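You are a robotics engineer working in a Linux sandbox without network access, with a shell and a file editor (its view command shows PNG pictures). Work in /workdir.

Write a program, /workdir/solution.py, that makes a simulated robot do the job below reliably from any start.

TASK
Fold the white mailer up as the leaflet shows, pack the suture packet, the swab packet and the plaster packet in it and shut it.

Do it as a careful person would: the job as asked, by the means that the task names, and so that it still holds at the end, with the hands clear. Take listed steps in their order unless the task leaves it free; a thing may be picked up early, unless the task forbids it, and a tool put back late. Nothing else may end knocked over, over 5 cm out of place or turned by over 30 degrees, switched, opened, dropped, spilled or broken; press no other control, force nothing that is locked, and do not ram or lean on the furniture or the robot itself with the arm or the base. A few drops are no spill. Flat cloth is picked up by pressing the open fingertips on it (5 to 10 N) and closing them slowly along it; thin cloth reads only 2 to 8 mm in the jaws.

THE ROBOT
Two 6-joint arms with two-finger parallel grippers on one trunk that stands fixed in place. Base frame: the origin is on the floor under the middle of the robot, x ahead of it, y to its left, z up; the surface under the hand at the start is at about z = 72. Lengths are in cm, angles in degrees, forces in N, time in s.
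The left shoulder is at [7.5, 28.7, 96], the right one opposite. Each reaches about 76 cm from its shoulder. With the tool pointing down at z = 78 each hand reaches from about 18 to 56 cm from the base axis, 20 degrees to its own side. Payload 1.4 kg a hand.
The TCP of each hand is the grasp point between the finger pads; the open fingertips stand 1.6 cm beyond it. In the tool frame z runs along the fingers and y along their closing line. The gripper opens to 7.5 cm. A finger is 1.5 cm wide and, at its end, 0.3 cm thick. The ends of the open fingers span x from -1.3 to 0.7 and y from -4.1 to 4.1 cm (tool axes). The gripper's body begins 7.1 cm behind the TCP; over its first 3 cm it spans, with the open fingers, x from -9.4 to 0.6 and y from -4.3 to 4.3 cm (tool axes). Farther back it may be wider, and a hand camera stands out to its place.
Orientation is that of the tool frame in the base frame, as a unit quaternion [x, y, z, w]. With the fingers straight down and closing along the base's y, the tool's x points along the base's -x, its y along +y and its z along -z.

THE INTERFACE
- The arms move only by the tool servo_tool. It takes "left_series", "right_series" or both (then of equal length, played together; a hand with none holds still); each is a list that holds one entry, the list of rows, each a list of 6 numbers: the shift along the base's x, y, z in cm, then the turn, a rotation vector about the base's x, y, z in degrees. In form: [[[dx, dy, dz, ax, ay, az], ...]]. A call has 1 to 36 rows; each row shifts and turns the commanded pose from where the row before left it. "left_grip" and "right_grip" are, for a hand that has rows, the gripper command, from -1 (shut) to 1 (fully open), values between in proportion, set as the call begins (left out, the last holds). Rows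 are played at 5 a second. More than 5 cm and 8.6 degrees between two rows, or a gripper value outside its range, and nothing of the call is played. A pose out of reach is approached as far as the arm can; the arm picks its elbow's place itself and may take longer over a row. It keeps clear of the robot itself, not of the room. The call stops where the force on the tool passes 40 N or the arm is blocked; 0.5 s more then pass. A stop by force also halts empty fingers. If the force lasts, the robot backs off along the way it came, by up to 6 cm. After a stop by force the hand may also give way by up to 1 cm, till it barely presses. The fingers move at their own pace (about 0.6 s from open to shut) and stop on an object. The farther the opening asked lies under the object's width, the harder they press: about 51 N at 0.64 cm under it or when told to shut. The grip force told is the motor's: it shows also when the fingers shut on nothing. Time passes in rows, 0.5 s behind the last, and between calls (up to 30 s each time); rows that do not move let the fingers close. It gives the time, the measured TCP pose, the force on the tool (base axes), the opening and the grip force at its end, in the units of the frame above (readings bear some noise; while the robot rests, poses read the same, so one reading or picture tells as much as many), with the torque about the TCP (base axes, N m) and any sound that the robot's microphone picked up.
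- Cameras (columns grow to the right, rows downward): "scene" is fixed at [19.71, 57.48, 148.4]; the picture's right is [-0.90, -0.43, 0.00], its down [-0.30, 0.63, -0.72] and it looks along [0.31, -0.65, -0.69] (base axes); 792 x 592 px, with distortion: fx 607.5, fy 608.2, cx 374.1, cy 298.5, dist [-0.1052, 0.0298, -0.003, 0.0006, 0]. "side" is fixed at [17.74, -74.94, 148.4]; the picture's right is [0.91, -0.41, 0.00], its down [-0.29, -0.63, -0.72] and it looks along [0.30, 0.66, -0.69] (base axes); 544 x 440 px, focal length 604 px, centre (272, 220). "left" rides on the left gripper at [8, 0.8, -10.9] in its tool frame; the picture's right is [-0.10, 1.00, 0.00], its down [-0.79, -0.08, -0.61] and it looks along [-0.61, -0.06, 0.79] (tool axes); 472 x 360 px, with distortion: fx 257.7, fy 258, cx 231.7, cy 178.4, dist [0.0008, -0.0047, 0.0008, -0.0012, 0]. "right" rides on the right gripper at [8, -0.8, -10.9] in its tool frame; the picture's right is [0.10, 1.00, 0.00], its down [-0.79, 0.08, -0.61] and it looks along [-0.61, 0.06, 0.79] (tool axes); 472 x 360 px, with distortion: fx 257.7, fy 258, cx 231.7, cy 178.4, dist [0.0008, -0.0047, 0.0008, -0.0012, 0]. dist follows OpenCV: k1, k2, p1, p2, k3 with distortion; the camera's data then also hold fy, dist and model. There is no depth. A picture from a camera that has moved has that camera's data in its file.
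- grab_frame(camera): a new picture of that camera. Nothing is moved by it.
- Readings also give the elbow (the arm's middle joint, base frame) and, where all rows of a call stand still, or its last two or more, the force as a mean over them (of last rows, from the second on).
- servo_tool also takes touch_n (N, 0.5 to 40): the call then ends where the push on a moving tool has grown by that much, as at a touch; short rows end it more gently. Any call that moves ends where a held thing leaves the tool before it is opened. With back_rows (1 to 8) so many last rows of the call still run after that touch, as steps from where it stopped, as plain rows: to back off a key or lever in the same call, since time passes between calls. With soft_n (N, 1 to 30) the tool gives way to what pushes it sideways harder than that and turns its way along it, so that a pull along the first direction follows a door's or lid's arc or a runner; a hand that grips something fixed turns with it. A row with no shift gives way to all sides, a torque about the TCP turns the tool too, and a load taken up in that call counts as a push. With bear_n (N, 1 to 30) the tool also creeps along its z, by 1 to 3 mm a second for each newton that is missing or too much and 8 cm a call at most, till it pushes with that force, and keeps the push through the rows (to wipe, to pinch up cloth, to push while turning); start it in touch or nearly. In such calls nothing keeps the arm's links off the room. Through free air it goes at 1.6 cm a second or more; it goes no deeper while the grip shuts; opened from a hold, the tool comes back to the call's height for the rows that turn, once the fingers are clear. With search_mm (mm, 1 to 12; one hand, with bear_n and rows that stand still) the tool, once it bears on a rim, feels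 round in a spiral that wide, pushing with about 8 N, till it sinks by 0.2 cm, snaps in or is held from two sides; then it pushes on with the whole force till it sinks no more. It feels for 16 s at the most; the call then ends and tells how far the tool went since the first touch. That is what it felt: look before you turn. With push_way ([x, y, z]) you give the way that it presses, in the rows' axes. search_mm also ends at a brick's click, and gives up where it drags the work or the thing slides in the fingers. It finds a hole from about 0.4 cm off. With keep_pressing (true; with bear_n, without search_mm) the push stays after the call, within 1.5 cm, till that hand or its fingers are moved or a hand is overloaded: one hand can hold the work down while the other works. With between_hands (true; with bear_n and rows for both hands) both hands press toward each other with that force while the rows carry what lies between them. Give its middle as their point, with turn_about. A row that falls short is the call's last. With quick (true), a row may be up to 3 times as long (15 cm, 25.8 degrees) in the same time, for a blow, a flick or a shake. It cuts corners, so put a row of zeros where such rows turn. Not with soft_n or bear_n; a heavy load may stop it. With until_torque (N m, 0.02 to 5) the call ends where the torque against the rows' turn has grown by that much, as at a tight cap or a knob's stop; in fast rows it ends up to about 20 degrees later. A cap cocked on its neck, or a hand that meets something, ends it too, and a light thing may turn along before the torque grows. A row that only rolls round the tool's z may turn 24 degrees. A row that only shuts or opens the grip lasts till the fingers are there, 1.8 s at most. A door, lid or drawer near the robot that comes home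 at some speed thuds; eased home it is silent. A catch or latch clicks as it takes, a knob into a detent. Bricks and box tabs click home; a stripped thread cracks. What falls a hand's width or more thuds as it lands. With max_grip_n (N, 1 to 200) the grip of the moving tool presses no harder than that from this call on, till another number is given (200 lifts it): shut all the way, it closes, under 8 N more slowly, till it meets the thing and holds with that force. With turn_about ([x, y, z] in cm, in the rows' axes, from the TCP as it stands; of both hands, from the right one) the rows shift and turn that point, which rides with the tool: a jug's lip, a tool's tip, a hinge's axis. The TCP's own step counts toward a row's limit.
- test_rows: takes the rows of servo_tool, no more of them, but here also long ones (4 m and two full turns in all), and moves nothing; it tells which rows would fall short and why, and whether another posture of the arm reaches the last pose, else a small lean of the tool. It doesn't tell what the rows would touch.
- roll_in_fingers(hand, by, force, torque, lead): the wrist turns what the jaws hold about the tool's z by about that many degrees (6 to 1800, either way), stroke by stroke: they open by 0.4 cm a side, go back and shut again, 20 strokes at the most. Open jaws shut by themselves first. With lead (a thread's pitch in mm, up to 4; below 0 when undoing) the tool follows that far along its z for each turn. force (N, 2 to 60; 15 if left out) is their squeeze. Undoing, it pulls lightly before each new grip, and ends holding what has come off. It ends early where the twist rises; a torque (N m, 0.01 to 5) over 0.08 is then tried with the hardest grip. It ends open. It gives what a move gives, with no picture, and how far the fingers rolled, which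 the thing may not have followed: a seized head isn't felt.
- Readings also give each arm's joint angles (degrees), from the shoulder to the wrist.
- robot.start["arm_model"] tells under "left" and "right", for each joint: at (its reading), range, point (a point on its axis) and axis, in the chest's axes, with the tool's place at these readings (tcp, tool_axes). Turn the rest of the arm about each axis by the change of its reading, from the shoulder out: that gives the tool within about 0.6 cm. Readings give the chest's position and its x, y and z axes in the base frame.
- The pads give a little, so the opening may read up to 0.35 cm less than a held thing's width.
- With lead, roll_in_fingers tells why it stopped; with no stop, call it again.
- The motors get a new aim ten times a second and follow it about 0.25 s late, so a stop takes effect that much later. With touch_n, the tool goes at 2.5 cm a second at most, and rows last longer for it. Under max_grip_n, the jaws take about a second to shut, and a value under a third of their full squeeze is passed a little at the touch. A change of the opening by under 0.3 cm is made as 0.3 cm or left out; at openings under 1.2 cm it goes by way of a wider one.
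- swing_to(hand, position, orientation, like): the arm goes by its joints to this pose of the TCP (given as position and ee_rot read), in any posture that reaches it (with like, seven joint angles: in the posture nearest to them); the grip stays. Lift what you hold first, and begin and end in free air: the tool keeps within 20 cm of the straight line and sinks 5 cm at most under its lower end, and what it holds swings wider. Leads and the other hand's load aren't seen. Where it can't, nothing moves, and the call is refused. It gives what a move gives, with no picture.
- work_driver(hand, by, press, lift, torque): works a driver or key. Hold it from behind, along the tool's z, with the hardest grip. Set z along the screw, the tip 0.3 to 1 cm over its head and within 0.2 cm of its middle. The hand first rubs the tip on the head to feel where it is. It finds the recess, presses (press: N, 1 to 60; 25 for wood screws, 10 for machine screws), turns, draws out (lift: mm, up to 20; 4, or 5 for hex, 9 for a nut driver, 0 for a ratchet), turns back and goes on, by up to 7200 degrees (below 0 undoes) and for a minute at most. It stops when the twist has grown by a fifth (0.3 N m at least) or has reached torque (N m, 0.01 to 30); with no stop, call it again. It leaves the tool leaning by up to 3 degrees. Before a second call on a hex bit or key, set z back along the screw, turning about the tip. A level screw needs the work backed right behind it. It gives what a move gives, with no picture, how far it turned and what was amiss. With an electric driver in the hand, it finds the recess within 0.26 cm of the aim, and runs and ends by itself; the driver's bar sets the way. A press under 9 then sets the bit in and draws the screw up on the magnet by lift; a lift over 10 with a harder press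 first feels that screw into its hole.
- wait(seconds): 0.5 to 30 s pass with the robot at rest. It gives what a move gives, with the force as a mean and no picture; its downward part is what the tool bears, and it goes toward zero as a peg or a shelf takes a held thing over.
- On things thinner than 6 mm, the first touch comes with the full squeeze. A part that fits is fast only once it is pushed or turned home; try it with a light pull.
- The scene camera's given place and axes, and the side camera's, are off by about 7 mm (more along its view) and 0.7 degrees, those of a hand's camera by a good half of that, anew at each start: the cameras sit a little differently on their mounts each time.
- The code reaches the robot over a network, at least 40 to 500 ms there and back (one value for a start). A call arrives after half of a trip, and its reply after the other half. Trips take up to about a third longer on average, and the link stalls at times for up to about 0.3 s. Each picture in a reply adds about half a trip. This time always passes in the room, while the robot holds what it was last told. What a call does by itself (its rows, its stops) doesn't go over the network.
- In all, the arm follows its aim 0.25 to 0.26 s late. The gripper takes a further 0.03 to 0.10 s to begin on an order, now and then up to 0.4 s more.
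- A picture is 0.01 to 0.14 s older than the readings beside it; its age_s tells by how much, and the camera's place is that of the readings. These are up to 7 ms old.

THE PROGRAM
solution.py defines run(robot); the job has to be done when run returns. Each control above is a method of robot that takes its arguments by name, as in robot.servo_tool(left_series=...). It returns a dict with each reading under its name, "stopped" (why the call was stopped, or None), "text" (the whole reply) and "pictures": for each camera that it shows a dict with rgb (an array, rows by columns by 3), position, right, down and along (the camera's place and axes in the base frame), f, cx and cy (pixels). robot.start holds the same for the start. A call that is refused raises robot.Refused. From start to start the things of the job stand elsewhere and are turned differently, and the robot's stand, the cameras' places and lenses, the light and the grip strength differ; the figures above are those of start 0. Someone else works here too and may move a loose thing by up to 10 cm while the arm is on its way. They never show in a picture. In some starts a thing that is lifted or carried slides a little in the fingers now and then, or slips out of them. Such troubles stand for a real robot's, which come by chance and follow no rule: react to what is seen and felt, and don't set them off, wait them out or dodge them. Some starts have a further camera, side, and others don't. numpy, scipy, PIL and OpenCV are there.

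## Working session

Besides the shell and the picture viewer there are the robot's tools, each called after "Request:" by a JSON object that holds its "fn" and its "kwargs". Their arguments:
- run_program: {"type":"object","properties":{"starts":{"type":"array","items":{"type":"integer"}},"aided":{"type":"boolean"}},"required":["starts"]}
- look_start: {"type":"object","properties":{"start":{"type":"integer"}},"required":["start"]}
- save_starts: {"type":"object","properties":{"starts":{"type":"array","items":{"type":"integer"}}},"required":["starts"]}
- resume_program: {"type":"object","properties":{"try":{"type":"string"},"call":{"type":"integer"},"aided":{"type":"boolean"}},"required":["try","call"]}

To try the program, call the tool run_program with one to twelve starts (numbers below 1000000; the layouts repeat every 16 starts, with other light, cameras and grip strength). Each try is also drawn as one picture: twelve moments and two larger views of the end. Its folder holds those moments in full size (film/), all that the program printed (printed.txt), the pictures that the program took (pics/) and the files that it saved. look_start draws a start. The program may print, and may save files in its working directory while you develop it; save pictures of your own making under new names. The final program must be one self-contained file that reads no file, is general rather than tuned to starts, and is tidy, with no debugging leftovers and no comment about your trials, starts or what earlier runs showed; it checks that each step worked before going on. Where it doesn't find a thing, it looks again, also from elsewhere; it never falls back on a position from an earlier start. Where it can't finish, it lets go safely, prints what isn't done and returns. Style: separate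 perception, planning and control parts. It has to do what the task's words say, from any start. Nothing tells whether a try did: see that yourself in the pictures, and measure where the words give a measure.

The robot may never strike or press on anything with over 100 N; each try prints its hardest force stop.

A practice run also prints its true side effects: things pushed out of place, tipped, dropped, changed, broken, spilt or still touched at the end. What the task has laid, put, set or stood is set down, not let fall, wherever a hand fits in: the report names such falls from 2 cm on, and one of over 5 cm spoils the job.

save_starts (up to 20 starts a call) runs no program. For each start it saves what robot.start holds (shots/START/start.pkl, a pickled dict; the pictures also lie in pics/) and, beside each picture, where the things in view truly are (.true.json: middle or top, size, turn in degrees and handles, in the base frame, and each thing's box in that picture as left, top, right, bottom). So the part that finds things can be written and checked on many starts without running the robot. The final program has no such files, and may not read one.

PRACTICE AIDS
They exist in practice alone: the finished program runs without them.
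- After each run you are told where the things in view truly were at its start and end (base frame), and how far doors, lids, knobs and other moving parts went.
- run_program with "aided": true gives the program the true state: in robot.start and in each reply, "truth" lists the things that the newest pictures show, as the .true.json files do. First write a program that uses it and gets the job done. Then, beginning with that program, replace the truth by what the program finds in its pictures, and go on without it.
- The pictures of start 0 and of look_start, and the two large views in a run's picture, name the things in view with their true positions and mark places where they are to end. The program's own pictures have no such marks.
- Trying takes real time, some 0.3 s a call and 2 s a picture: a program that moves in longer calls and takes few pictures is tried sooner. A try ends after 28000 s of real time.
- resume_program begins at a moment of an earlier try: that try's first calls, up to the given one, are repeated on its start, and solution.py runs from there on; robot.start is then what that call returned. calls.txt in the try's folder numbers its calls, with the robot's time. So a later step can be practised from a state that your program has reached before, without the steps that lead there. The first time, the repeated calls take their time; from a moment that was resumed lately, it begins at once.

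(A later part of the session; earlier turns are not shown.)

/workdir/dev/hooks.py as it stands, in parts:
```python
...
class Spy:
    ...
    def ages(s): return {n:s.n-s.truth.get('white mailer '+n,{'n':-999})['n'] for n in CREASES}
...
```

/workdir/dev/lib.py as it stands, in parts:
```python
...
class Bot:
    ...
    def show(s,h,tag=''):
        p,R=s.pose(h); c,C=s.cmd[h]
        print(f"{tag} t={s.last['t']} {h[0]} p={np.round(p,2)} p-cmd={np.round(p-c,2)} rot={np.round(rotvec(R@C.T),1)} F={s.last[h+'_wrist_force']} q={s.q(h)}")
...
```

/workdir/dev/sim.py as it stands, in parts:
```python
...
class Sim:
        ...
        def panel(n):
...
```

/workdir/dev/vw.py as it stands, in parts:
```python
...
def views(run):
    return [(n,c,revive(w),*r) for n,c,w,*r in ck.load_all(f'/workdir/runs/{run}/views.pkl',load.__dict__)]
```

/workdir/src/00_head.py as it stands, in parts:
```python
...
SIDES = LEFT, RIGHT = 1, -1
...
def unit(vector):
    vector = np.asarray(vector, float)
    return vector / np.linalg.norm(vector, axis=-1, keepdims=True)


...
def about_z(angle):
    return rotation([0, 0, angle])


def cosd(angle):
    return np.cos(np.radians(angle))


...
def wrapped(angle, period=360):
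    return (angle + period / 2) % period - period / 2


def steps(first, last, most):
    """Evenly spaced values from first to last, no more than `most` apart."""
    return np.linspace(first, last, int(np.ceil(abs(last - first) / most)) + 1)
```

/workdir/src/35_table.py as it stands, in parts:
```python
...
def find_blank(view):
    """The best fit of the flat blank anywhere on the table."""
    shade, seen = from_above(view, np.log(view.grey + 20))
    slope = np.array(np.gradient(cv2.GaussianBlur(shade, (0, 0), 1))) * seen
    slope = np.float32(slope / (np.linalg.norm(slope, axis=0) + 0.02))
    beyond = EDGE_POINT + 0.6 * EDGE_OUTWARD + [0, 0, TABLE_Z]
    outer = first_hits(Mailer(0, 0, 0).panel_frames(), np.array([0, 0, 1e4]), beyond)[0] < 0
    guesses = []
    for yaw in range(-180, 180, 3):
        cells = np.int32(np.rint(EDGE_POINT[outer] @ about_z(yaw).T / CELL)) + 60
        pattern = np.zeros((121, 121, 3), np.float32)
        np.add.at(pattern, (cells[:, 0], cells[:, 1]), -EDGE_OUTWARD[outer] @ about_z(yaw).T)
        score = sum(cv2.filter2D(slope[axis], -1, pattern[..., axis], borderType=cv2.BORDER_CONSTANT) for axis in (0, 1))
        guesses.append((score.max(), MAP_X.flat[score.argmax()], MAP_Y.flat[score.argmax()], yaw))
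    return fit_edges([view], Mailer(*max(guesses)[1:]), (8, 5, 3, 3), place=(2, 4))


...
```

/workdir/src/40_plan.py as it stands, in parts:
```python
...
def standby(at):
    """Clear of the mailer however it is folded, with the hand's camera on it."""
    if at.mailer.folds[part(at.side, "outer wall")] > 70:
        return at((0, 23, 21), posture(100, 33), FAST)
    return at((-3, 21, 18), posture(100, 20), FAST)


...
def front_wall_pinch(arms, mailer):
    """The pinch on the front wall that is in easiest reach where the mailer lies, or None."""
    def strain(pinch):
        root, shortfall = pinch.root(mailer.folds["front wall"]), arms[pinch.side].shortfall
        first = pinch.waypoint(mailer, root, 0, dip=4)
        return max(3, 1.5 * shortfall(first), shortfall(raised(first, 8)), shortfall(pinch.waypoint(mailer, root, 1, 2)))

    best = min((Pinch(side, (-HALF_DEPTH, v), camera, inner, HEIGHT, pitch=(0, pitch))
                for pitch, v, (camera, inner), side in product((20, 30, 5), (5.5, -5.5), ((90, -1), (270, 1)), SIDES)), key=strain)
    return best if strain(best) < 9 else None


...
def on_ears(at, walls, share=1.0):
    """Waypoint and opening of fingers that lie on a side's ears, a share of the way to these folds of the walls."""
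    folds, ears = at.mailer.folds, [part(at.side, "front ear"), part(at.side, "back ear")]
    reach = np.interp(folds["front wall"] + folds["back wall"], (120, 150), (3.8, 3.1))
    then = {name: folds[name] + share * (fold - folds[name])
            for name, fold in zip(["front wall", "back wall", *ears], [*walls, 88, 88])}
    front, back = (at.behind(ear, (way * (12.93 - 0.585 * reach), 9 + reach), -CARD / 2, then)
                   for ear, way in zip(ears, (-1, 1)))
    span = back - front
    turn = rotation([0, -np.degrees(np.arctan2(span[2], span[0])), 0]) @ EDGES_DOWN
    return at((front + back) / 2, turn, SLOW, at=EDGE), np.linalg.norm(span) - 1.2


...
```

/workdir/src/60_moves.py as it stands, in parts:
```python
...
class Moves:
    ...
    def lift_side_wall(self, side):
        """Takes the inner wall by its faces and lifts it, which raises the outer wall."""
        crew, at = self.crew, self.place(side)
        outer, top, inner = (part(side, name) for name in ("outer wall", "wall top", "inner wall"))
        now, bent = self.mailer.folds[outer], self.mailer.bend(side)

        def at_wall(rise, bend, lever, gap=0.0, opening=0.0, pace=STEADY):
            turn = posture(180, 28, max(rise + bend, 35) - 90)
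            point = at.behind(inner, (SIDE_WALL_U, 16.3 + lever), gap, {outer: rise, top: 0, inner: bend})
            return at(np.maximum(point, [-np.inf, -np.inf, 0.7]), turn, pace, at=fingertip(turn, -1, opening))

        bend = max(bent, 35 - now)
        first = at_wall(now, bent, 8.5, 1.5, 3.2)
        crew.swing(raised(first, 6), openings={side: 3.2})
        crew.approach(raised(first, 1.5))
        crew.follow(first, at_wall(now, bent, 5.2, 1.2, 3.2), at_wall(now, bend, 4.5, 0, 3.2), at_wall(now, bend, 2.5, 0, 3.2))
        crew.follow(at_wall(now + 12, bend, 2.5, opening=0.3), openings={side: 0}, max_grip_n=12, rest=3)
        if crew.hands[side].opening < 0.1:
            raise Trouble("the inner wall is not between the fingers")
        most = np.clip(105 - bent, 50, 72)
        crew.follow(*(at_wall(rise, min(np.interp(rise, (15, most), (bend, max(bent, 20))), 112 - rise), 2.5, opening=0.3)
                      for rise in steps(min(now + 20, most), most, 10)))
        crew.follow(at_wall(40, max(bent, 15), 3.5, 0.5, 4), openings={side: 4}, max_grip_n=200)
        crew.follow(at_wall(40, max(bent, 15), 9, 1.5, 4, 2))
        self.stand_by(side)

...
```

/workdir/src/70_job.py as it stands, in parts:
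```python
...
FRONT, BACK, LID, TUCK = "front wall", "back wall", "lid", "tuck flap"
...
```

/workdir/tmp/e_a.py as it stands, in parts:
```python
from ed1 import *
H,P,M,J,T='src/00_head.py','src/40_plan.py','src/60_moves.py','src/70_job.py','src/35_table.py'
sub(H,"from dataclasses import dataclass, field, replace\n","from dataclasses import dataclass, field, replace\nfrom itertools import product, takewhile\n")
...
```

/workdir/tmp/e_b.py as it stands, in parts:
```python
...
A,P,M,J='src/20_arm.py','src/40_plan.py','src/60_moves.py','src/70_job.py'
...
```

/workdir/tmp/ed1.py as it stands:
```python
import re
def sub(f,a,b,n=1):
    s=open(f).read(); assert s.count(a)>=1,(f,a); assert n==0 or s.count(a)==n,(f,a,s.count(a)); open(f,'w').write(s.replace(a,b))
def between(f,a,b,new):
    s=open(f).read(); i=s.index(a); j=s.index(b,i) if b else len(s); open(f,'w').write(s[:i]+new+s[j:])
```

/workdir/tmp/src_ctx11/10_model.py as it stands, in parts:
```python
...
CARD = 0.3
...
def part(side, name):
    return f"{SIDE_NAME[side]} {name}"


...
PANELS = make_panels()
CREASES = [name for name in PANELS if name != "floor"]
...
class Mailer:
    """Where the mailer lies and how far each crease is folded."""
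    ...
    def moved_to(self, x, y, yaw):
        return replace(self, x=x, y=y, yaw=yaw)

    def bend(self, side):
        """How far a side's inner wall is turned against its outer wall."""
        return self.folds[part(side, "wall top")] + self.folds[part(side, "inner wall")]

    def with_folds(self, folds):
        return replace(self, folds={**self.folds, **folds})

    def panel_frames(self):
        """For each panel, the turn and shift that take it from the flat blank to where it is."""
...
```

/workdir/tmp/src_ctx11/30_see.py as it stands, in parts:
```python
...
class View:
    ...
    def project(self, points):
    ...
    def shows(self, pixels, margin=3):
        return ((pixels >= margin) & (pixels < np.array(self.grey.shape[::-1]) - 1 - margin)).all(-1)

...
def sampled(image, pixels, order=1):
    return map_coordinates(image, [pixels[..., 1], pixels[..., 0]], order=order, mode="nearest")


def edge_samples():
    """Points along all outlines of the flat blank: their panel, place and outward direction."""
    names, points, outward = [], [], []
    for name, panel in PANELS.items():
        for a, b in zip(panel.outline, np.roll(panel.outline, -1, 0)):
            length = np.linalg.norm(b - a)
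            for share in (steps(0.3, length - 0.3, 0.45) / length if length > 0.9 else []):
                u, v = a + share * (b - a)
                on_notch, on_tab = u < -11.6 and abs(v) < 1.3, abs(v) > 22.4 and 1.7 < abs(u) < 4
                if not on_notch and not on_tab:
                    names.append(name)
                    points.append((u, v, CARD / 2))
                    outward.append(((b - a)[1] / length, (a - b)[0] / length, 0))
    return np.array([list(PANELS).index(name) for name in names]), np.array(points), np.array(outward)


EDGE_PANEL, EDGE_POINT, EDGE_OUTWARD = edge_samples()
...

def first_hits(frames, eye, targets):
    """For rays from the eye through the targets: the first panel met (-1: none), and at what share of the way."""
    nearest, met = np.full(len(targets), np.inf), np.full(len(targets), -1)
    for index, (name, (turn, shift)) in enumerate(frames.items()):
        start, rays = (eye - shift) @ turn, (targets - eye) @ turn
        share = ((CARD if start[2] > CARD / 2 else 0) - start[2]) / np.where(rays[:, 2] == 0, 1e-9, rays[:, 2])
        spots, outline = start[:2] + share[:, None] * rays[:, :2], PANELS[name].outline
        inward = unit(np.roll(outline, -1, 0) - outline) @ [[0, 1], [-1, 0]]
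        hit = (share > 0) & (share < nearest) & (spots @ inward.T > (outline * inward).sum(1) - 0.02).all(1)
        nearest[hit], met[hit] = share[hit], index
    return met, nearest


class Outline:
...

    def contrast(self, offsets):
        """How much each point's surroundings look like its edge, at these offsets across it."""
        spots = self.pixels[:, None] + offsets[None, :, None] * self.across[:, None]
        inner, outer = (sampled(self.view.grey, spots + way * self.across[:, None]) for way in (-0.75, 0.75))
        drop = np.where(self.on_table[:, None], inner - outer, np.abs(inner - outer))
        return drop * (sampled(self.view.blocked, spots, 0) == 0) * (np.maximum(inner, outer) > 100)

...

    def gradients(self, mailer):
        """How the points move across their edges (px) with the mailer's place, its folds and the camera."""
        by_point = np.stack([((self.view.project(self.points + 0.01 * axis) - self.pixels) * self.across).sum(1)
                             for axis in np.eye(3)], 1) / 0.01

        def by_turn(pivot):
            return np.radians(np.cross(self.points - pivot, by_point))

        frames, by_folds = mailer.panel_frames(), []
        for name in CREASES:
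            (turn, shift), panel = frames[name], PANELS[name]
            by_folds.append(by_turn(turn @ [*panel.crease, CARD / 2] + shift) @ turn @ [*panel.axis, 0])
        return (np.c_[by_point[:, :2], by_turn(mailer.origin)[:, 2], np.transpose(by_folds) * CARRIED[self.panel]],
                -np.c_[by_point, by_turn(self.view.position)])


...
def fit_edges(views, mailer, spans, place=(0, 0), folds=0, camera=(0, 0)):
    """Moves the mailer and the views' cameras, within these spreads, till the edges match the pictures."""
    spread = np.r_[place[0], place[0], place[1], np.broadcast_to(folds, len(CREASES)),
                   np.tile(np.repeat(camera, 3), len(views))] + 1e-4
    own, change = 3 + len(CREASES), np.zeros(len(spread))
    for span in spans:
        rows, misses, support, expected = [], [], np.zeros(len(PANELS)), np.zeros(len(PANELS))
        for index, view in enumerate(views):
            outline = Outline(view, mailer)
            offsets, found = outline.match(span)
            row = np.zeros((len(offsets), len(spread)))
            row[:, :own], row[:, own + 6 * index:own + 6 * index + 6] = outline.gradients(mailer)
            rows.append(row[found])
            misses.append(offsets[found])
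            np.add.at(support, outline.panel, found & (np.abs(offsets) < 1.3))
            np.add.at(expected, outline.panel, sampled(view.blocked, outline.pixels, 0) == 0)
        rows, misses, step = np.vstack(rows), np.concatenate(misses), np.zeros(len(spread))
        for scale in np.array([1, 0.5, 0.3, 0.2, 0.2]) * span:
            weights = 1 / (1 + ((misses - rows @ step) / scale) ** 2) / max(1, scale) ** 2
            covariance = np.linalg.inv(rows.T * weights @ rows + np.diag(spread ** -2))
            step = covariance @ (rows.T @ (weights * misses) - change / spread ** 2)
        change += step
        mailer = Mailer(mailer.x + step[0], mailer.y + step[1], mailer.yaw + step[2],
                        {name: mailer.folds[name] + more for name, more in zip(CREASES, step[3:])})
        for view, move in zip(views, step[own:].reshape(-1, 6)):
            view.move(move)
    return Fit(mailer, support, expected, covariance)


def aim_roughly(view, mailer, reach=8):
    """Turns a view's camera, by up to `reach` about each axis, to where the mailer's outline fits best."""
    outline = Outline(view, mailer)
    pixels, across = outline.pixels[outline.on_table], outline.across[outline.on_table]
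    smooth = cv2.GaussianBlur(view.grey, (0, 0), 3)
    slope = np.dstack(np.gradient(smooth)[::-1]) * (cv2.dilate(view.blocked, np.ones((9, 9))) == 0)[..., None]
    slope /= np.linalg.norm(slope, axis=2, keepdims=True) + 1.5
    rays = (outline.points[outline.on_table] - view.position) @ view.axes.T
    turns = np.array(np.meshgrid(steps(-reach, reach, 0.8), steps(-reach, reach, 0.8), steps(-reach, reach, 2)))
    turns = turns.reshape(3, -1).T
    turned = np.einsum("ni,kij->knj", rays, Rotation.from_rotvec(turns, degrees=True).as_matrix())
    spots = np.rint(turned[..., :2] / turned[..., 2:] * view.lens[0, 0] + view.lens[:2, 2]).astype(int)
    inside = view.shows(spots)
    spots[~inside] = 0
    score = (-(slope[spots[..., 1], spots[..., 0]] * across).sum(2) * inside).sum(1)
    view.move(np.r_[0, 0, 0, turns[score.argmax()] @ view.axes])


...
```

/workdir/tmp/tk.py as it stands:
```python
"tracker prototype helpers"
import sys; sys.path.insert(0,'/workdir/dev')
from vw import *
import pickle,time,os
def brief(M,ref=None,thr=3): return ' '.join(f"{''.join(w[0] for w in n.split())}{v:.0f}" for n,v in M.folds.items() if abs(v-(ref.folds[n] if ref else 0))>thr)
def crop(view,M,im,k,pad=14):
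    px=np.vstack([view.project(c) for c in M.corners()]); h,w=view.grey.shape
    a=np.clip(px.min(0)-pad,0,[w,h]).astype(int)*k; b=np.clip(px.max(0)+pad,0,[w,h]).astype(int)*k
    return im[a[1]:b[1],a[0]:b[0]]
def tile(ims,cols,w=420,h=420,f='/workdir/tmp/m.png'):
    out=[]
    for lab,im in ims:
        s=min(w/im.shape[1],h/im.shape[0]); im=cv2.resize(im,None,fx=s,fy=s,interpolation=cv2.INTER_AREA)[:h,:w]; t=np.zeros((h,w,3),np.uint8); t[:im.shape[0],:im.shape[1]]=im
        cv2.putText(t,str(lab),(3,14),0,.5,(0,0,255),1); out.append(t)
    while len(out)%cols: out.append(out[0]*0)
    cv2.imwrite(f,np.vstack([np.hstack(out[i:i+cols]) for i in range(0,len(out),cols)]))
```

View /workdir/tmp/m.png

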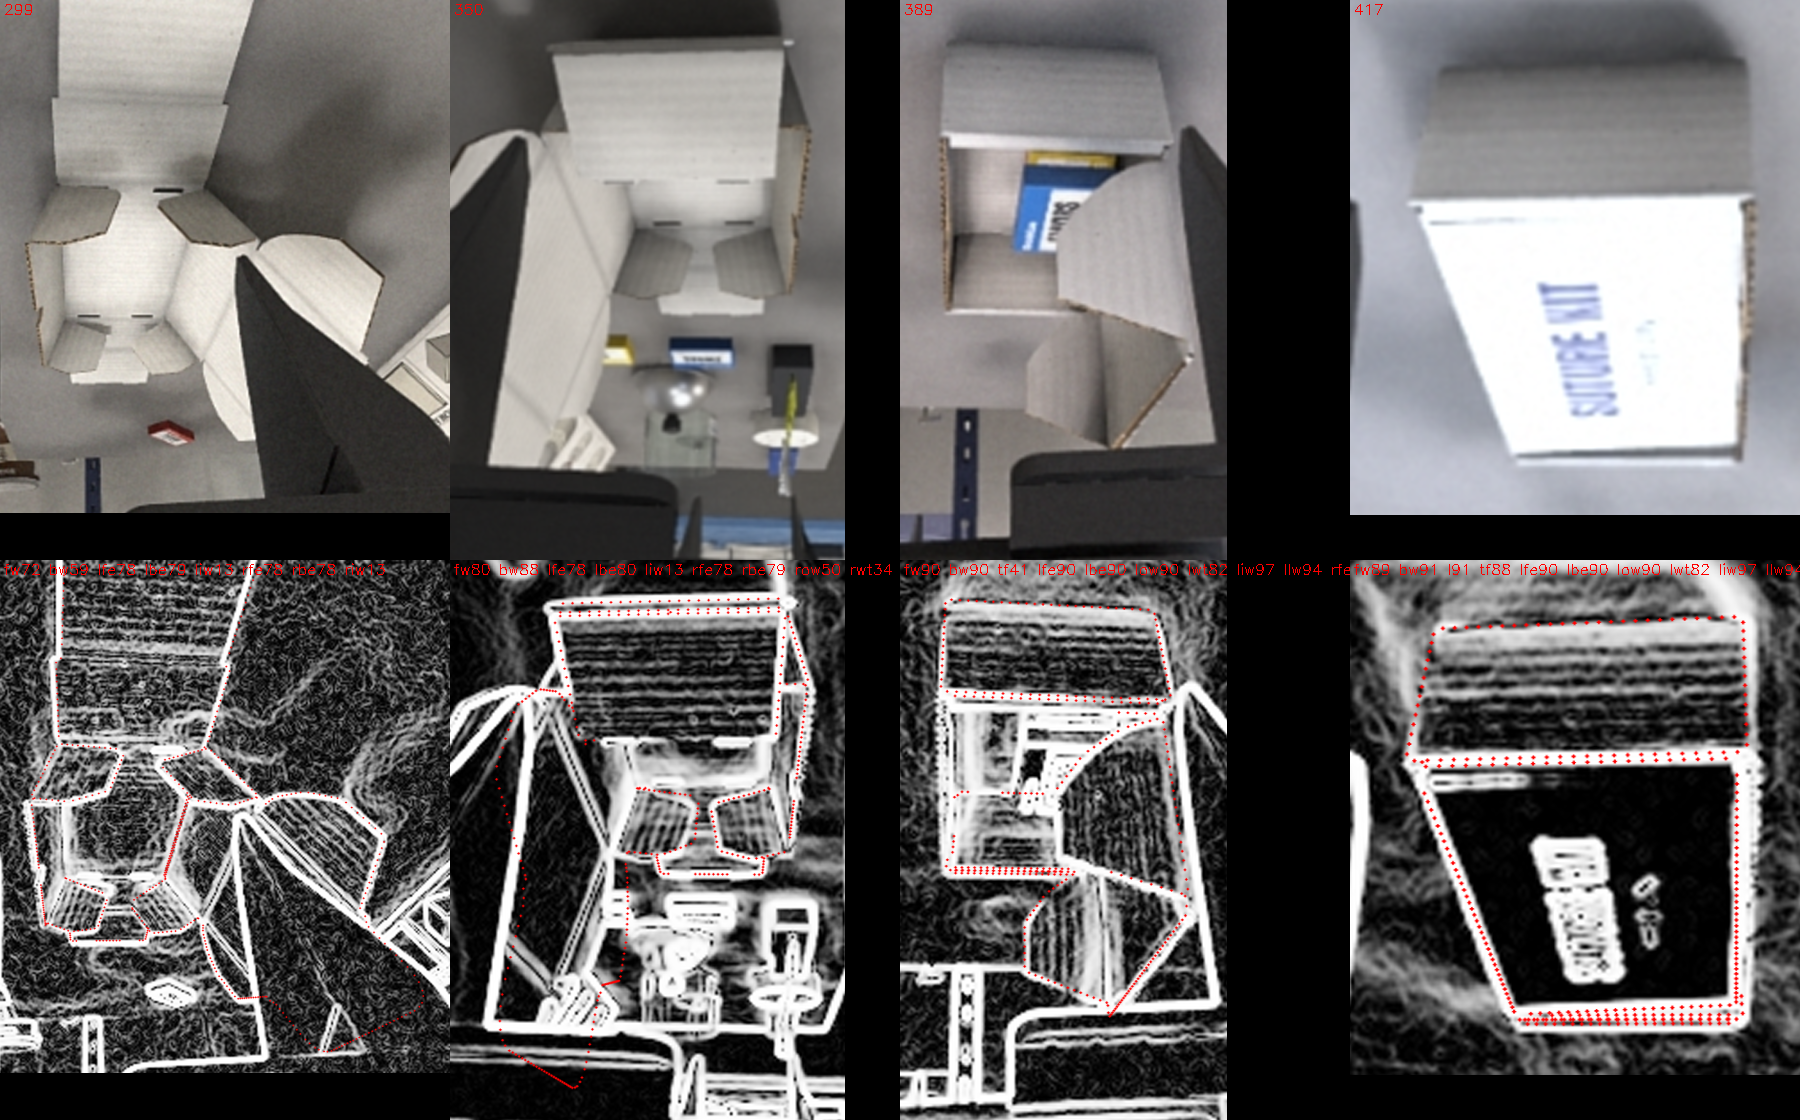

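```bash
cd /workdir; cat > tmp/e_c.py <<'EOF'
from ed1 import *
S,T='src/30_see.py','src/35_table.py'
between(S,"def first_hits(","    def contrast(",'''def inner_sides(outline):
    """Rows (a, b, c) such that a u + b v + c > 0 within a convex outline."""
    inward = unit(np.roll(outline, -1, 0) - outline) @ [[0, 1], [-1, 0]]
    return np.resize(np.c_[inward, 0.02 - (outline * inward).sum(1)], (10, 3))


INNER_SIDES = np.float32([inner_sides(panel.outline) for panel in PANELS.values()])


def panel_hits(frames, eye, targets):
    """For each panel and each ray from the eye through a target: at what share of the way they meet (inf: never)."""
    turns, shifts = (np.float32(items) for items in zip(*frames.values()))
    start = np.einsum("pi,pij->pj", np.float32(eye) - shifts, turns)[..., None]
    rays = turns.transpose(0, 2, 1) @ np.float32(targets - eye).T
    share = (np.float32(CARD) * (start[:, 2] > CARD / 2) - start[:, 2]) / (rays[:, 2] + 1e-9)
    spots = start + share[:, None] * rays
    spots[:, 2] = 1
    return np.where((share > 0) & ((INNER_SIDES @ spots).min(1) > 0), share, np.inf)


class Outline:
    """The edges of the mailer that a view should show."""

    def __init__(self, view, mailer):
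        frames = mailer.panel_frames()
        turns, shifts = (np.array(items) for items in zip(*frames.values()))
        points, outward = ((turns[EDGE_PANEL] @ vectors[..., None])[..., 0] for vectors in (EDGE_POINT, EDGE_OUTWARD))
        points, normal = points + shifts[EDGE_PANEL], turns[EDGE_PANEL, :, 2]
        sight = view.position - points
        facing = (unit(sight) * normal).sum(1, keepdims=True)
        normal = normal * np.sign(facing)
        points = points + normal * CARD / 2 * np.minimum(np.abs(facing) / 0.15, 1)
        pixels = view.project(points)
        keep = np.flatnonzero(view.shows(pixels) & (sight @ view.axes[2] < -2))
        keep = keep[sampled(view.blocked, pixels[keep], 0) == 0]
        hits = panel_hits(frames, view.position, points[keep] - 0.1 * outward[keep])
        hits[EDGE_PANEL[keep], np.arange(len(keep))] = np.inf
        keep = keep[hits.min(0) > 1]
        points, pixels, outward, normal, facing = (values[keep] for values in (points, pixels, outward, normal, facing))
        along = view.project(points + 0.05 * np.cross(normal, outward)) - pixels
        length = np.linalg.norm(along, axis=1) / 0.05 * EDGE_SPACING
        clear, alone = length > 0.7, np.ones(len(keep), bool)
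        for beyond in (0.25, 0.6):
            hits = panel_hits(frames, view.position, points + beyond * outward)
            nothing = np.isinf(hits.min(0))
            same_shade = np.abs((turns[hits.argmin(0), :, 2] * normal).sum(1)) > cosd(30)
            clear &= nothing | ~same_shade | (hits.min(0) > 1.04)
            alone &= nothing
        across = along @ [[0, 1], [-1, 0]]
        across *= ((view.project(points + 0.05 * outward) - pixels) * across).sum(1, keepdims=True)
        self.view, self.panel, self.length = view, EDGE_PANEL[keep][clear], length[clear]
        self.points, self.pixels, self.across = points[clear], pixels[clear], unit(across[clear] + 1e-12)
        self.lit = (alone & (normal[:, 2] > 0.8) & (np.abs(facing[:, 0]) > 0.15))[clear]    # brighter than what is behind

''')
sub(S,"steps(0.3, length - 0.3, 0.45)","steps(0.3, length - 0.3, EDGE_SPACING)")
sub(S,"def edge_samples():","EDGE_SPACING = 0.45\n\n\ndef edge_samples():")
between(S,"        drop = np.where(self.on_table","    def gradients(",'''        drop = np.where(self.lit[:, None], (inner - outer) * (inner > 100), np.minimum(np.abs(inner - outer), 25))
        return drop * (sampled(self.view.blocked, spots, 0) == 0)

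    def match(self, span):
        """The offset of the likeliest edge within the span (px) from each point, and whether there is one."""
        offsets = np.arange(-span - 0.25, span + 0.26, 0.25)
        contrast = self.contrast(offsets)
        peaks = (contrast[:, 1:-1] >= np.maximum(contrast[:, :-2], contrast[:, 2:])) * contrast[:, 1:-1]
        best = (peaks * np.exp(-0.5 * (offsets[1:-1] / span) ** 2)).argmax(1)
        return offsets[best + 1], peaks[np.arange(len(best)), best] > np.where(self.lit, 12, 6)

''')
sub(S,"np.minimum(np.abs(inner - outer), 25))","30 * np.tanh(np.abs(inner - outer) / 30))")
sub(S,"np.add.at(expected, outline.panel, sampled(view.blocked, outline.pixels, 0) == 0)","np.add.at(expected, outline.panel, 1)")
sub(S,"outline.on_table","outline.lit",0)
sub(T,"outer = first_hits(Mailer(0, 0, 0).panel_frames(), np.array([0, 0, 1e4]), beyond)[0] < 0","outer = np.isinf(panel_hits(Mailer(0, 0, 0).panel_frames(), np.array([0, 0, 1e3]), beyond).min(0))")
EOF
PYTHONPATH=tmp python3 tmp/e_c.py
cat > src/33_track.py <<'EOF'
# ======================================================================================
# Perception: following the mailer as it is folded
# ======================================================================================

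DIRECTIONS = 24
MOST_FOLD = {"front wall": 120, "back wall": 120, "outer wall": 105, "lid": 100}


class Evidence:
    """For each pixel and direction: how much more a view shows an edge there than round about."""

    def __init__(self, view, tolerance):
        slope = np.array(np.gradient(view.grey)[::-1])
        size, angle = np.hypot(*slope), np.arctan2(-slope[1], -slope[0])
        grid = np.float32(np.indices(size.shape)[::-1])
        ahead, behind = (cv2.remap(size, *(grid + way * slope / (size + 1e-6)), cv2.INTER_LINEAR) for way in (1, -1))
        faint = max(2.5 * np.median(size[view.blocked == 0]), 3.5)
        ridges = (size >= ahead) * (size > behind) * size ** 3 / (size ** 3 + faint ** 3) * (view.blocked == 0)
        signed = [ridges * np.maximum(np.cos(angle - way), 0) ** 16 for way in np.arange(DIRECTIONS) * 2 * np.pi / DIRECTIONS]
        either = [one + other for one, other in zip(signed, signed[DIRECTIONS // 2:])]
        self.view, self.maps = view, []
        for image in np.float32(signed + either):
            near, around = (2.5 * tolerance * cv2.GaussianBlur(image, (0, 0), width) for width in (tolerance, 3 * tolerance))
            self.maps.append(np.minimum(near, 1) - 0.5 * np.minimum(around, 1) - 0.2)
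        self.maps = np.array(self.maps) * (view.blocked == 0)

    def score(self, outline, pixels=None):
        """How well the edges of an outline are borne out, at its own pixels or at other sets of them."""
        pixels = outline.pixels if pixels is None else pixels
        way = np.int32(np.rint(np.arctan2(*outline.across.T[::-1]) * DIRECTIONS / 2 / np.pi))
        which = np.where(outline.lit, way % DIRECTIONS, DIRECTIONS + way % (DIRECTIONS // 2))
        shown = self.view.shows(pixels)
        columns, rows = np.moveaxis(np.int32(np.rint(pixels * shown[..., None])), -1, 0)
        return (self.maps[which, rows, columns] * shown) @ np.minimum(outline.length, 5)


def search_place(evidence, mailer, reach, step, pull):
    """The mailer moved, within a reach (cm, degrees), to where its edges are borne out best."""
    grid = np.meshgrid(*(steps(-most, most, each) for most, each in zip(np.repeat(reach, (2, 1)), np.repeat(step, (2, 1)))))
    moves = np.array(grid).reshape(3, -1).T
    total = -pull * np.log1p(((moves / [1, 1, 4]) ** 2).sum(1))
    for seen in evidence:
        outline = Outline(seen.view, mailer)
        for turn in np.unique(moves[:, 2]):
            points = (outline.points - mailer.origin) @ about_z(turn).T + mailer.origin
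            shifts = moves[moves[:, 2] == turn, None] * [1, 1, 0]
            total[moves[:, 2] == turn] += seen.score(outline, seen.view.project(points + shifts))
    return mailer.moved_to(*mailer.pose + moves[total.argmax()])


def folded(mailer, crease, fold):
    """The mailer with one fold changed. An inner wall shares its bend with the narrow top that it hangs on."""
    if "inner wall" not in crease:
        return mailer.with_folds({crease: fold})
    top = 0.55 * max(fold - 25, 0)
    return mailer.with_folds({PANELS[crease].parent: top, crease: fold - top})


def search_fold(evidence, mailer, crease, likely, pull):
    """The mailer with this crease at the fold that is borne out best; those near a likely one are favoured."""
    def merit(fold):
        changed = folded(mailer, crease, fold)
        return (sum(seen.score(Outline(seen.view, changed)) for seen in evidence)
                - pull * np.log1p(min(np.abs(fold - np.array(likely)) / 8) ** 2))

    most = next((most for name, most in MOST_FOLD.items() if crease.endswith(name)), 185 if "inner" in crease else 140)
    reach = 1 if crease == "back wall" else 2 if crease == "lid" or "outer" in crease else 3
    return folded(mailer, crease, max([*steps(-6, most, reach + 1), *likely], key=merit))


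def track_mailer(views, before, stirred):
    """Finds the mailer anew near where it was; `stirred` has the likely folds of creases that were worked on."""
    def whole_fold(mailer, crease):
        return mailer.folds[crease] + (mailer.folds[PANELS[crease].parent] if "inner wall" in crease else 0)

    def refined(mailer, spans):
        folds = [8 if name in stirred else 3 for name in CREASES]
        return fit_edges(views, mailer, spans, place=(0.5, 1.5), folds=folds, camera=(0.06, 0.12))

    evidence, guess = [Evidence(view, 1.3) for view in views], before.with_folds(stirred)
    mailer = search_place(evidence, guess, (2.1, 6), (0.3, 1.5), 6)
    creases = [name for name in CREASES if "top" not in name]
    for crease in creases:
        if crease in stirred:
            mailer = search_fold(evidence, mailer, crease, [whole_fold(guess, crease), whole_fold(before, crease)], 3)
    fit = refined(mailer, (4, 3))
    mailer = fit.mailer
    for crease in creases:
        own = list(PANELS).index(crease)
        if fit.support[own] < 0.45 * fit.expected[own] - 2:
            mailer = search_fold(evidence, mailer, crease, [whole_fold(mailer, crease)], 8)
    return refined(mailer, (3, 2))
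EOF
cd tmp; cat > t1.py <<'EOF'
from tk import *
def surveys(run):
    "groups of hand views taken together"
    out=[]
    for v in views(run):
        if v[1] not in SIDES or (len(v)>7 and 'survey' not in v[7]): continue
        if out and v[0]==out[-1][-1][0]+1 and v[1]!=out[-1][-1][1]: out[-1].append(v)
        else: out.append([v])
    return out
def test(run,g,show=False):
    V=[v[2] for v in g]; T=g[-1][3]; B=g[0][4]; st=g[0][6]; ages=g[-1][8]
    t=time.time(); fit=track_mailer(V,B,st); t=time.time()-t; M=fit.mailer
    d=(M.origin-T.origin)@about_z(T.yaw); err={n:M.folds[n]-T.folds[n] for n in CREASES if 'top' not in n}
    for s in SIDES: err[part(s,'inner wall')]=M.bend(s)-T.bend(s)
    bad=' '.join(f"{''.join(w[0] for w in n.split())}{T.folds[n]:.0f}{e:+.0f}{'?' if ages[n]>2 else ''}" for n,e in err.items() if abs(e)>3)
    print(f"{g[0][0]} {''.join('LR'[v[1]<0] for v in g)} {t:.1f}s {fit.share:.2f}/{fit.expected.sum():.0f} d {d[0]:.2f} {d[1]:.2f} {wrapped(M.yaw-T.yaw):.1f} mv {np.linalg.norm(B.origin-T.origin):.1f} {wrapped(B.yaw-T.yaw):.0f} | {bad}",flush=True)
    return fit
if __name__=='__main__':
    for g in surveys(sys.argv[1]):
        if len(sys.argv)<3 or int(sys.argv[2])<=g[0][0]<=int(sys.argv[3]): test(sys.argv[1],g)
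EOF
python3 t1.py 049_start1
```

```text
77 LR 1.0s 0.98/530 d 0.08 -0.01 0.0 mv 0.0 0 | 
88 LR 4.4s 0.33/608 d 0.10 4.85 -0.9 mv 6.7 -7 | lfe0+46 low0-7 rfe0+15 row0+3 riw-0+6 rlw0+22?
91 LR 0.9s 0.98/526 d -0.04 0.01 0.0 mv 0.0 0 | 
101 LR 0.9s 0.99/540 d 0.01 0.08 0.6 mv 2.6 -5 | 
104 LR 1.0s 0.99/522 d 0.03 -0.01 0.6 mv 0.0 0 | 
114 LR 0.9s 0.99/531 d 0.00 0.00 0.6 mv 0.8 -3 | 
126 L 0.7s 0.99/273 d -0.08 -0.14 -0.2 mv 0.1 -1 | 
137 R 0.7s 1.00/274 d 0.01 0.28 0.5 mv 0.5 2 | 
148 LR 1.2s 0.99/526 d -0.04 0.03 -0.0 mv 0.0 1 | 
169 LR 1.3s 0.98/618 d -0.04 0.11 0.4 mv 0.6 0 | 
184 L 0.7s 0.89/303 d -0.08 -0.05 0.3 mv 0.0 0 | riw6+19
188 LR 1.0s 0.98/621 d 0.04 0.12 0.2 mv 0.1 0 | 
203 L 1.0s 0.84/397 d 0.02 -0.01 -0.1 mv 0.1 0 | bw3+109 l0-4? lbe0-3 riw5+12
207 LR 1.0s 0.96/592 d 0.01 0.05 0.3 mv 0.3 1 | 
222 L 0.8s 0.90/261 d -0.10 0.09 0.6 mv 0.1 0 | riw6+9
232 L 0.9s 0.88/485 d -0.03 -0.12 0.1 mv 0.0 0 | bw77+32 row-3+4 riw6-8
236 LR 1.1s 0.94/610 d 0.04 0.11 0.3 mv 0.3 1 | 
240 LR 0.9s 0.94/603 d -0.05 0.03 0.3 mv 0.0 0 | 
251 LR 1.0s 0.92/614 d -0.04 0.01 0.6 mv 0.3 1 | 
263 L 0.8s 0.92/336 d -0.06 0.08 0.5 mv 0.0 0 | liw18+3
271 L 1.0s 0.77/334 d -0.07 -0.10 0.6 mv 0.0 0 | bw62+7 llw-0+7 rbe-2-4
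275 LR 1.6s 0.91/777 d -0.01 0.15 -0.3 mv 0.2 0 | 
287 R 0.9s 0.89/389 d -0.04 0.12 0.2 mv 0.0 0 | liw6+17
295 R 0.9s 0.90/349 d 0.24 -0.07 -0.6 mv 0.0 0 | l1-3?
299 LR 1.0s 0.87/716 d -0.08 0.07 0.5 mv 0.2 0 | 
309 R 0.9s 0.85/296 d -0.13 0.17 0.7 mv 0.0 0 | lbe87-4
312 R 1.0s 0.84/314 d -0.02 0.08 0.5 mv 0.0 0 | lbe86+3
315 R 1.1s 0.81/316 d -0.03 0.06 0.5 mv 0.0 0 | lfe80+6 lbe85+4
325 R 0.8s 0.79/282 d -0.02 0.23 0.2 mv 0.1 -1 | rbe86-6? row32-4?
349 LR 3.2s 0.61/610 d 0.07 0.07 0.3 mv 0.1 1 | fw80+8? bw88-5? l-1+6? lbe80+5 llw-0+7 rfe78+3 rbe79-14 riw70+78
359 R 1.0s 0.81/301 d 0.08 0.33 0.4 mv 0.2 0 | row50-4?
362 R 0.8s 0.80/274 d -0.00 0.20 0.3 mv 0.0 0 | row50-4?
388 LR 5.7s 0.33/609 d 1.00 -4.98 4.6 mv 5.1 8 | fw69+18? bw64+20? lfe84-4 lbe80-35 low0+12 liw14-4 llw1-7 rfe64+15? row12+99? riw69+113
392 LR 1.0s 0.88/702 d 0.00 0.16 -0.2 mv 0.0 0 | llw1+3
403 LR 1.0s 0.87/794 d 0.04 0.05 0.5 mv 0.4 1 | 
413 R 1.2s 0.63/344 d 0.02 0.25 0.4 mv 0.3 -1 | l-0+6 llw1+4 riw69-26
416 R 1.7s 0.57/338 d -0.07 0.28 0.6 mv 0.0 0 | bw92+8 riw69-17?
419 R 1.0s 0.81/297 d 0.11 0.32 -0.0 mv 0.0 0 | 
422 R 1.0s 0.86/272 d 0.07 0.25 0.2 mv 0.0 0 | lfe89+4
435 LR 3.1s 0.90/715 d -0.11 0.10 -0.0 mv 0.8 1 | bw83-6?
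445 R 1.1s 0.80/264 d 0.13 0.38 -0.2 mv 0.0 0 | l-1+4
448 R 1.1s 0.79/263 d 0.04 0.30 -0.1 mv 0.0 0 | 
463 LR 3.5s 0.55/416 d 0.31 -0.26 -0.3 mv 0.4 0 | fw77+10 bw77+7 lfe50+36 lbe63-14 llw1-4 rlw0+5
473 R 1.6s 0.49/297 d -0.37 -1.19 1.3 mv 0.7 0 | bw91+13 tf0-4 lfe52-9 riw69+6? rlw0-4
476 R 1.3s 0.75/327 d -0.07 0.30 0.2 mv 0.0 0 | lbe67+4 riw69-28?
500 LR 2.8s 0.69/658 d -0.04 0.06 0.2 mv 0.4 -1 | bw77+6? l-1+5? row12+44 riw64+96 rlw0+12
```

```bash
cd /workdir/tmp; cat > t2.py <<'EOF'
from t1 import *
def draw(V,M,k=3,span=2):
    im=cv2.resize(V.rgb[:,:,::-1],None,fx=k,fy=k,interpolation=cv2.INTER_CUBIC); o=Outline(V,M); off,f=o.match(span)
    for p,a,b in zip(o.pixels,off,f): cv2.circle(im,tuple(np.int32(((p+.5)*k-.5)*16)),22,(0,170,0) if b and abs(a)<1.3 else (0,0,255),-1,16,4)
    return im
if __name__=='__main__':
    ims=[]
    for g in surveys(sys.argv[1]):
        if str(g[0][0]) in sys.argv[2:]:
            fit=test('',g); print('   true',brief(g[-1][3]),'| stirred',g[0][6]); print('   est ',brief(fit.mailer))
            for v in g: ims.append((f'{v[0]} est',crop(v[2],g[-1][3],draw(v[2],fit.mailer),3,25)))
    tile(ims,4,450,520)
EOF
python3 t2.py 049_start1 203 232 349 463 500
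```

```text
203 L 1.1s 0.84/397 d 0.02 -0.01 -0.1 mv 0.1 0 | bw3+109 l0-4? lbe0-3 riw5+12
   true fw79 liw18 rwt-5 riw5 | stirred {'back wall': 15}
   est  fw78 bw112 l-4 liw19 riw14
232 L 0.8s 0.88/485 d -0.03 -0.12 0.1 mv 0.0 0 | bw77+32 row-3+4 riw6-8
   true fw79 bw77 liw18 rwt-4 riw6 | stirred {'back wall': 78}
   est  fw78 bw109 liw18 rwt-8
349 LR 3.3s 0.61/610 d 0.07 0.07 0.3 mv 0.1 1 | fw80+8? bw88-5? l-1+6? lbe80+5 llw-0+7 rfe78+3 rbe79-14 riw70+78
   true fw80 bw88 lfe78 lbe80 liw13 rfe78 rbe79 row50 rwt34 riw70 | stirred {'right outer wall': 90, 'right wall top': 90, 'right inner wall': 90}
   est  fw87 bw83 l5 lfe77 lbe85 liw12 llw6 rfe82 rbe65 row52 rwt85 riw98
463 LR 3.5s 0.55/416 d 0.31 -0.26 -0.3 mv 0.4 0 | fw77+10 bw77+7 lfe50+36 lbe63-14 llw1-4 rlw0+5
   true fw77 bw77 lfe50 lbe63 liw14 rfe64 rbe78 row23 rwt32 riw70 | stirred {'right outer wall': 32, 'right inner wall': 68.7}
   est  fw87 bw84 lfe86 lbe49 liw12 rfe64 rbe78 row25 rwt37 riw63 rlw5
500 LR 2.7s 0.69/658 d -0.04 0.06 0.2 mv 0.4 -1 | bw77+6? l-1+5? row12+44 riw64+96 rlw0+12
   true fw80 bw77 lfe50 lbe68 liw14 rfe64 rbe77 row12 rwt24 riw64 | stirred {'right outer wall': 90, 'right wall top': 90, 'right inner wall': 90}
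   est  fw79 bw83 l4 lfe52 lbe68 liw14 rfe66 rbe77 row56 rwt96 riw88 rlw12
```

View /workdir/tmp/m.png

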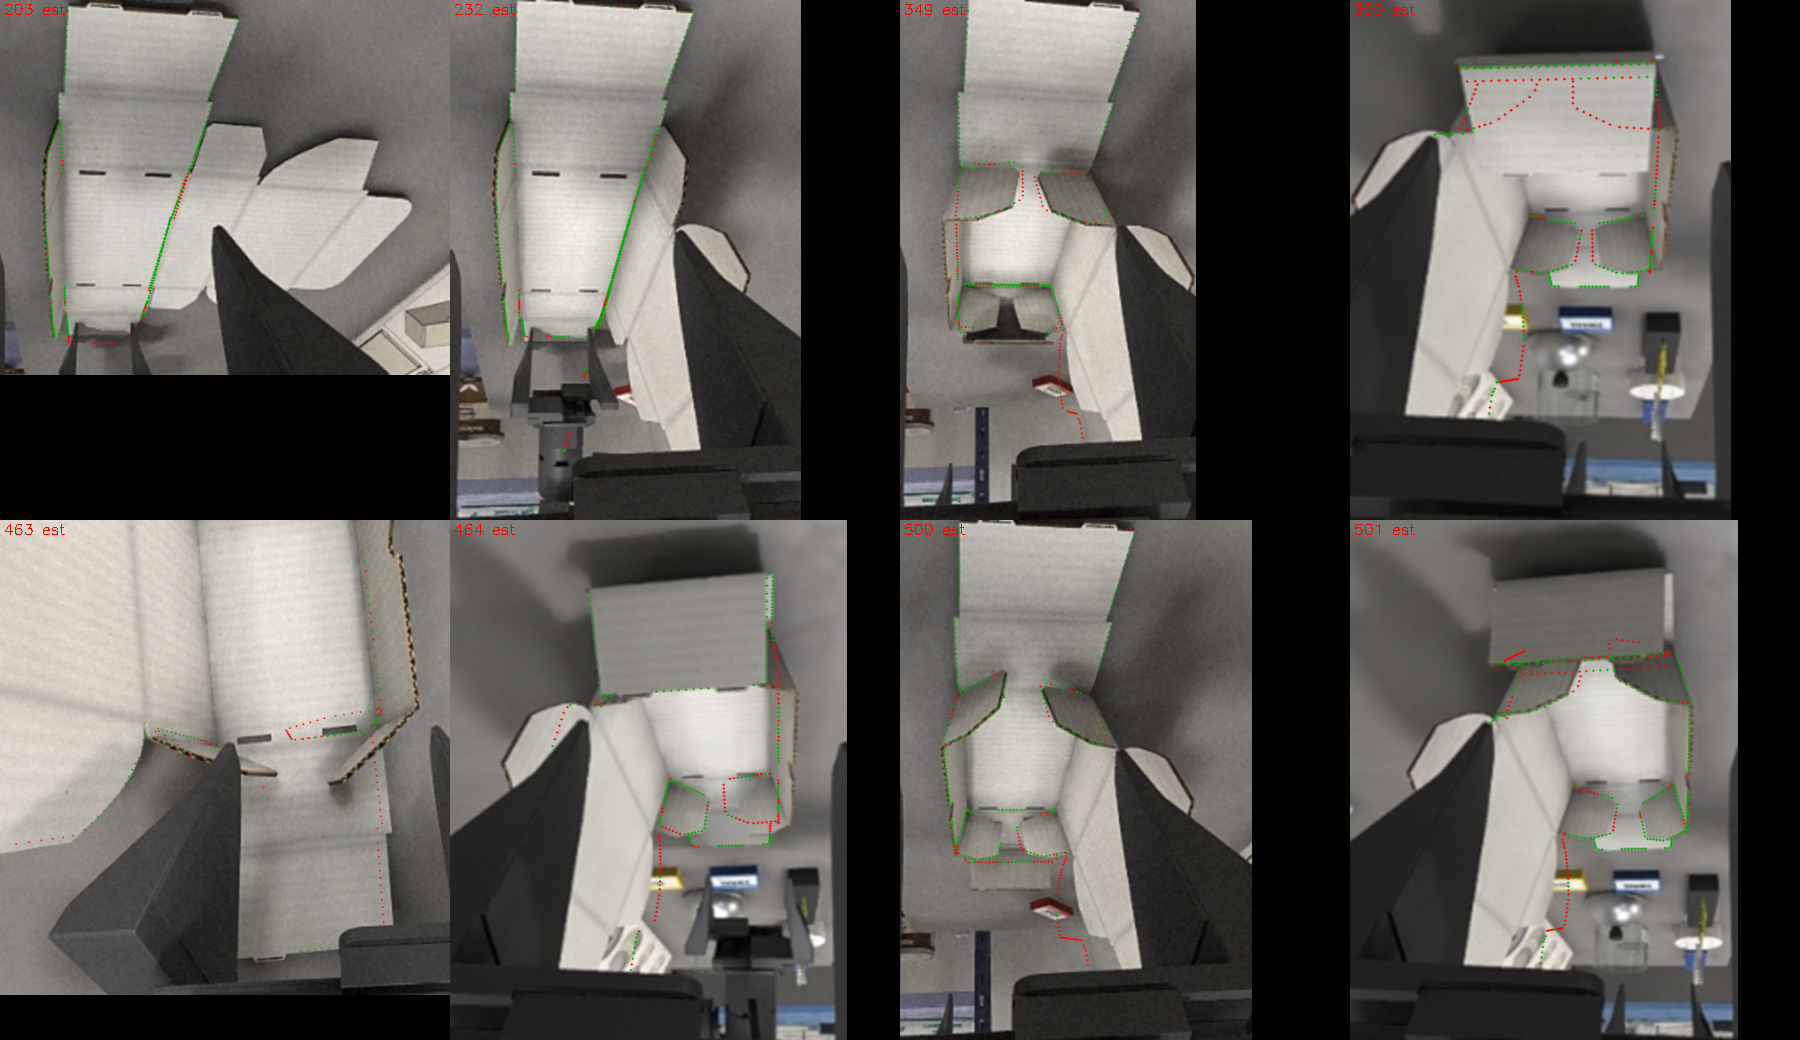

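```bash
cd /workdir; cat > tmp/e_d.py <<'EOF'
from ed1 import *
S,K='src/30_see.py','src/33_track.py'
sub(S,"    def __init__(self, view, mailer):\n        frames = mailer.panel_frames()","    def __init__(self, view, mailer, every=1):\n        frames = mailer.panel_frames()")
sub(S,"keep = np.flatnonzero(view.shows(pixels) & (sight @ view.axes[2] < -2))","keep = every * np.flatnonzero((view.shows(pixels) & (sight @ view.axes[2] < -2))[::every])")
sub(S,"clear, alone = length > 0.7, np.ones(len(keep), bool)","clear, alone = length > 0.7, np.ones(len(keep), bool)")
sub(S,"EDGE_PANEL[keep][clear], length[clear]","EDGE_PANEL[keep][clear], every * length[clear]")
sub(S,"    def contrast(self, offsets):",'''    def weights(self):
        """The length of edge (px) that each point stands for; edges that fall on each other share it."""
        pixels, across, length = np.float32(self.pixels), np.float32(self.across), np.float32(self.length)
        off, along = ((pixels @ way.T - (pixels * way).sum(1)) for way in (across, across[:, ::-1] * np.float32([1, -1])))
        overlap = np.maximum(1 - np.abs(along) / np.maximum(length[:, None], length), 0) * np.minimum(length[:, None] / length, 1)
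        return np.minimum(length, 10) / np.maximum((overlap * np.clip(2 - np.abs(off) / 2, 0, 1) * (across @ across.T) ** 2).sum(0), 1)

    def contrast(self, offsets):''')
sub(K,"@ np.minimum(outline.length, 5)","@ outline.weights()")
sub(K,"Outline(seen.view, changed))","Outline(seen.view, changed, 2))")
EOF
PYTHONPATH=tmp python3 tmp/e_d.py; cd tmp; cat > t3.py <<'EOF'
from t1 import *
import cProfile,pstats
G={g[0][0]:g for g in surveys('049_start1')}
for n,name in ((203,BACK),(232,BACK),(349,'right inner wall'),(349,'right outer wall'),(349,FRONT),(500,'right outer wall'),(500,'right inner wall'),(295,'right back ear')):
    g=G[n]; E=[Evidence(v[2],1.3) for v in g]; T=g[-1][3]
    print(n,name,f'{T.folds[name]:.0f}',' '.join(f"{f}:{sum(e.score(Outline(e.view,folded(T,name,f),2)) for e in E):.0f}" for f in range(0,186 if 'inner' in name else 125,4)))
t=time.time(); [Outline(E[0].view,T,2) for _ in range(100)]; print(time.time()-t); o=Outline(E[0].view,T,2);t=time.time(); [E[0].score(o) for _ in range(100)]; print(time.time()-t); t=time.time(); Evidence(g[0][2],1.3); print(time.time()-t)
EOF
python3 t3.py
```

```text
203 back wall 3 0:87 4:200 8:111 12:96 16:85 20:81 24:70 28:64 32:90 36:92 40:100 44:96 48:103 52:104 56:102 60:100 64:104 68:100 72:102 76:100 80:103 84:104 88:101 92:92 96:93 100:82 104:101 108:117 112:91 116:81 120:82 124:88
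232 back wall 77 0:29 4:28 8:30 12:29 16:31 20:42 24:29 28:34 32:51 36:54 40:56 44:56 48:64 52:65 56:64 60:66 64:69 68:70 72:52 76:113 80:72 84:59 88:61 92:47 96:58 100:69 104:54 108:76 112:70 116:44 120:50 124:38
349 right inner wall 70 0:86 4:90 8:91 12:86 16:91 20:99 24:101 28:102 32:112 36:105 40:107 44:106 48:105 52:108 56:116 60:109 64:114 68:121 72:128 76:134 80:144 84:153 88:156 92:169 96:178 100:185 104:183 108:176 112:163 116:154 120:147 124:131 128:124 132:111 136:98 140:99 144:92 148:92 152:88 156:89 160:83 164:82 168:86 172:87 176:88 180:90 184:89
349 right outer wall 50 0:50 4:104 8:70 12:76 16:87 20:97 24:108 28:119 32:126 36:141 40:144 44:148 48:150 52:145 56:143 60:120 64:92 68:91 72:66 76:74 80:55 84:83 88:60 92:78 96:67 100:50 104:69 108:73 112:55 116:57 120:56 124:53
349 front wall 80 0:60 4:53 8:49 12:49 16:49 20:51 24:48 28:45 32:42 36:43 40:42 44:48 48:51 52:51 56:58 60:54 64:57 68:67 72:89 76:154 80:183 84:120 88:111 92:102 96:100 100:106 104:82 108:79 112:73 116:73 120:72 124:72
500 right outer wall 12 0:273 4:281 8:307 12:354 16:321 20:273 24:258 28:243 32:243 36:244 40:236 44:222 48:215 52:217 56:235 60:200 64:200 68:183 72:188 76:189 80:180 84:186 88:184 92:198 96:210 100:208 104:207 108:220 112:219 116:219 120:216 124:227
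500 right inner wall 64 0:258 4:252 8:249 12:250 16:253 20:255 24:261 28:278 32:287 36:288 40:288 44:286 48:284 52:275 56:276 60:279 64:284 68:290 72:294 76:304 80:316 84:344 88:349 92:299 96:291 100:287 104:287 108:282 112:280 116:279 120:283 124:288 128:289 132:285 136:285 140:291 144:291 148:286 152:290 156:287 160:286 164:287 168:283 172:289 176:286 180:281 184:273
295 right back ear 78 0:135 4:130 8:128 12:129 16:131 20:135 24:133 28:133 32:134 36:135 40:135 44:136 48:139 52:136 56:132 60:131 64:129 68:134 72:131 76:134 80:155 84:156 88:136 92:132 96:134 100:133 104:131 108:129 112:129 116:130 120:130 124:131
0.3268754482269287
0.054009199142456055
0.32147955894470215
```

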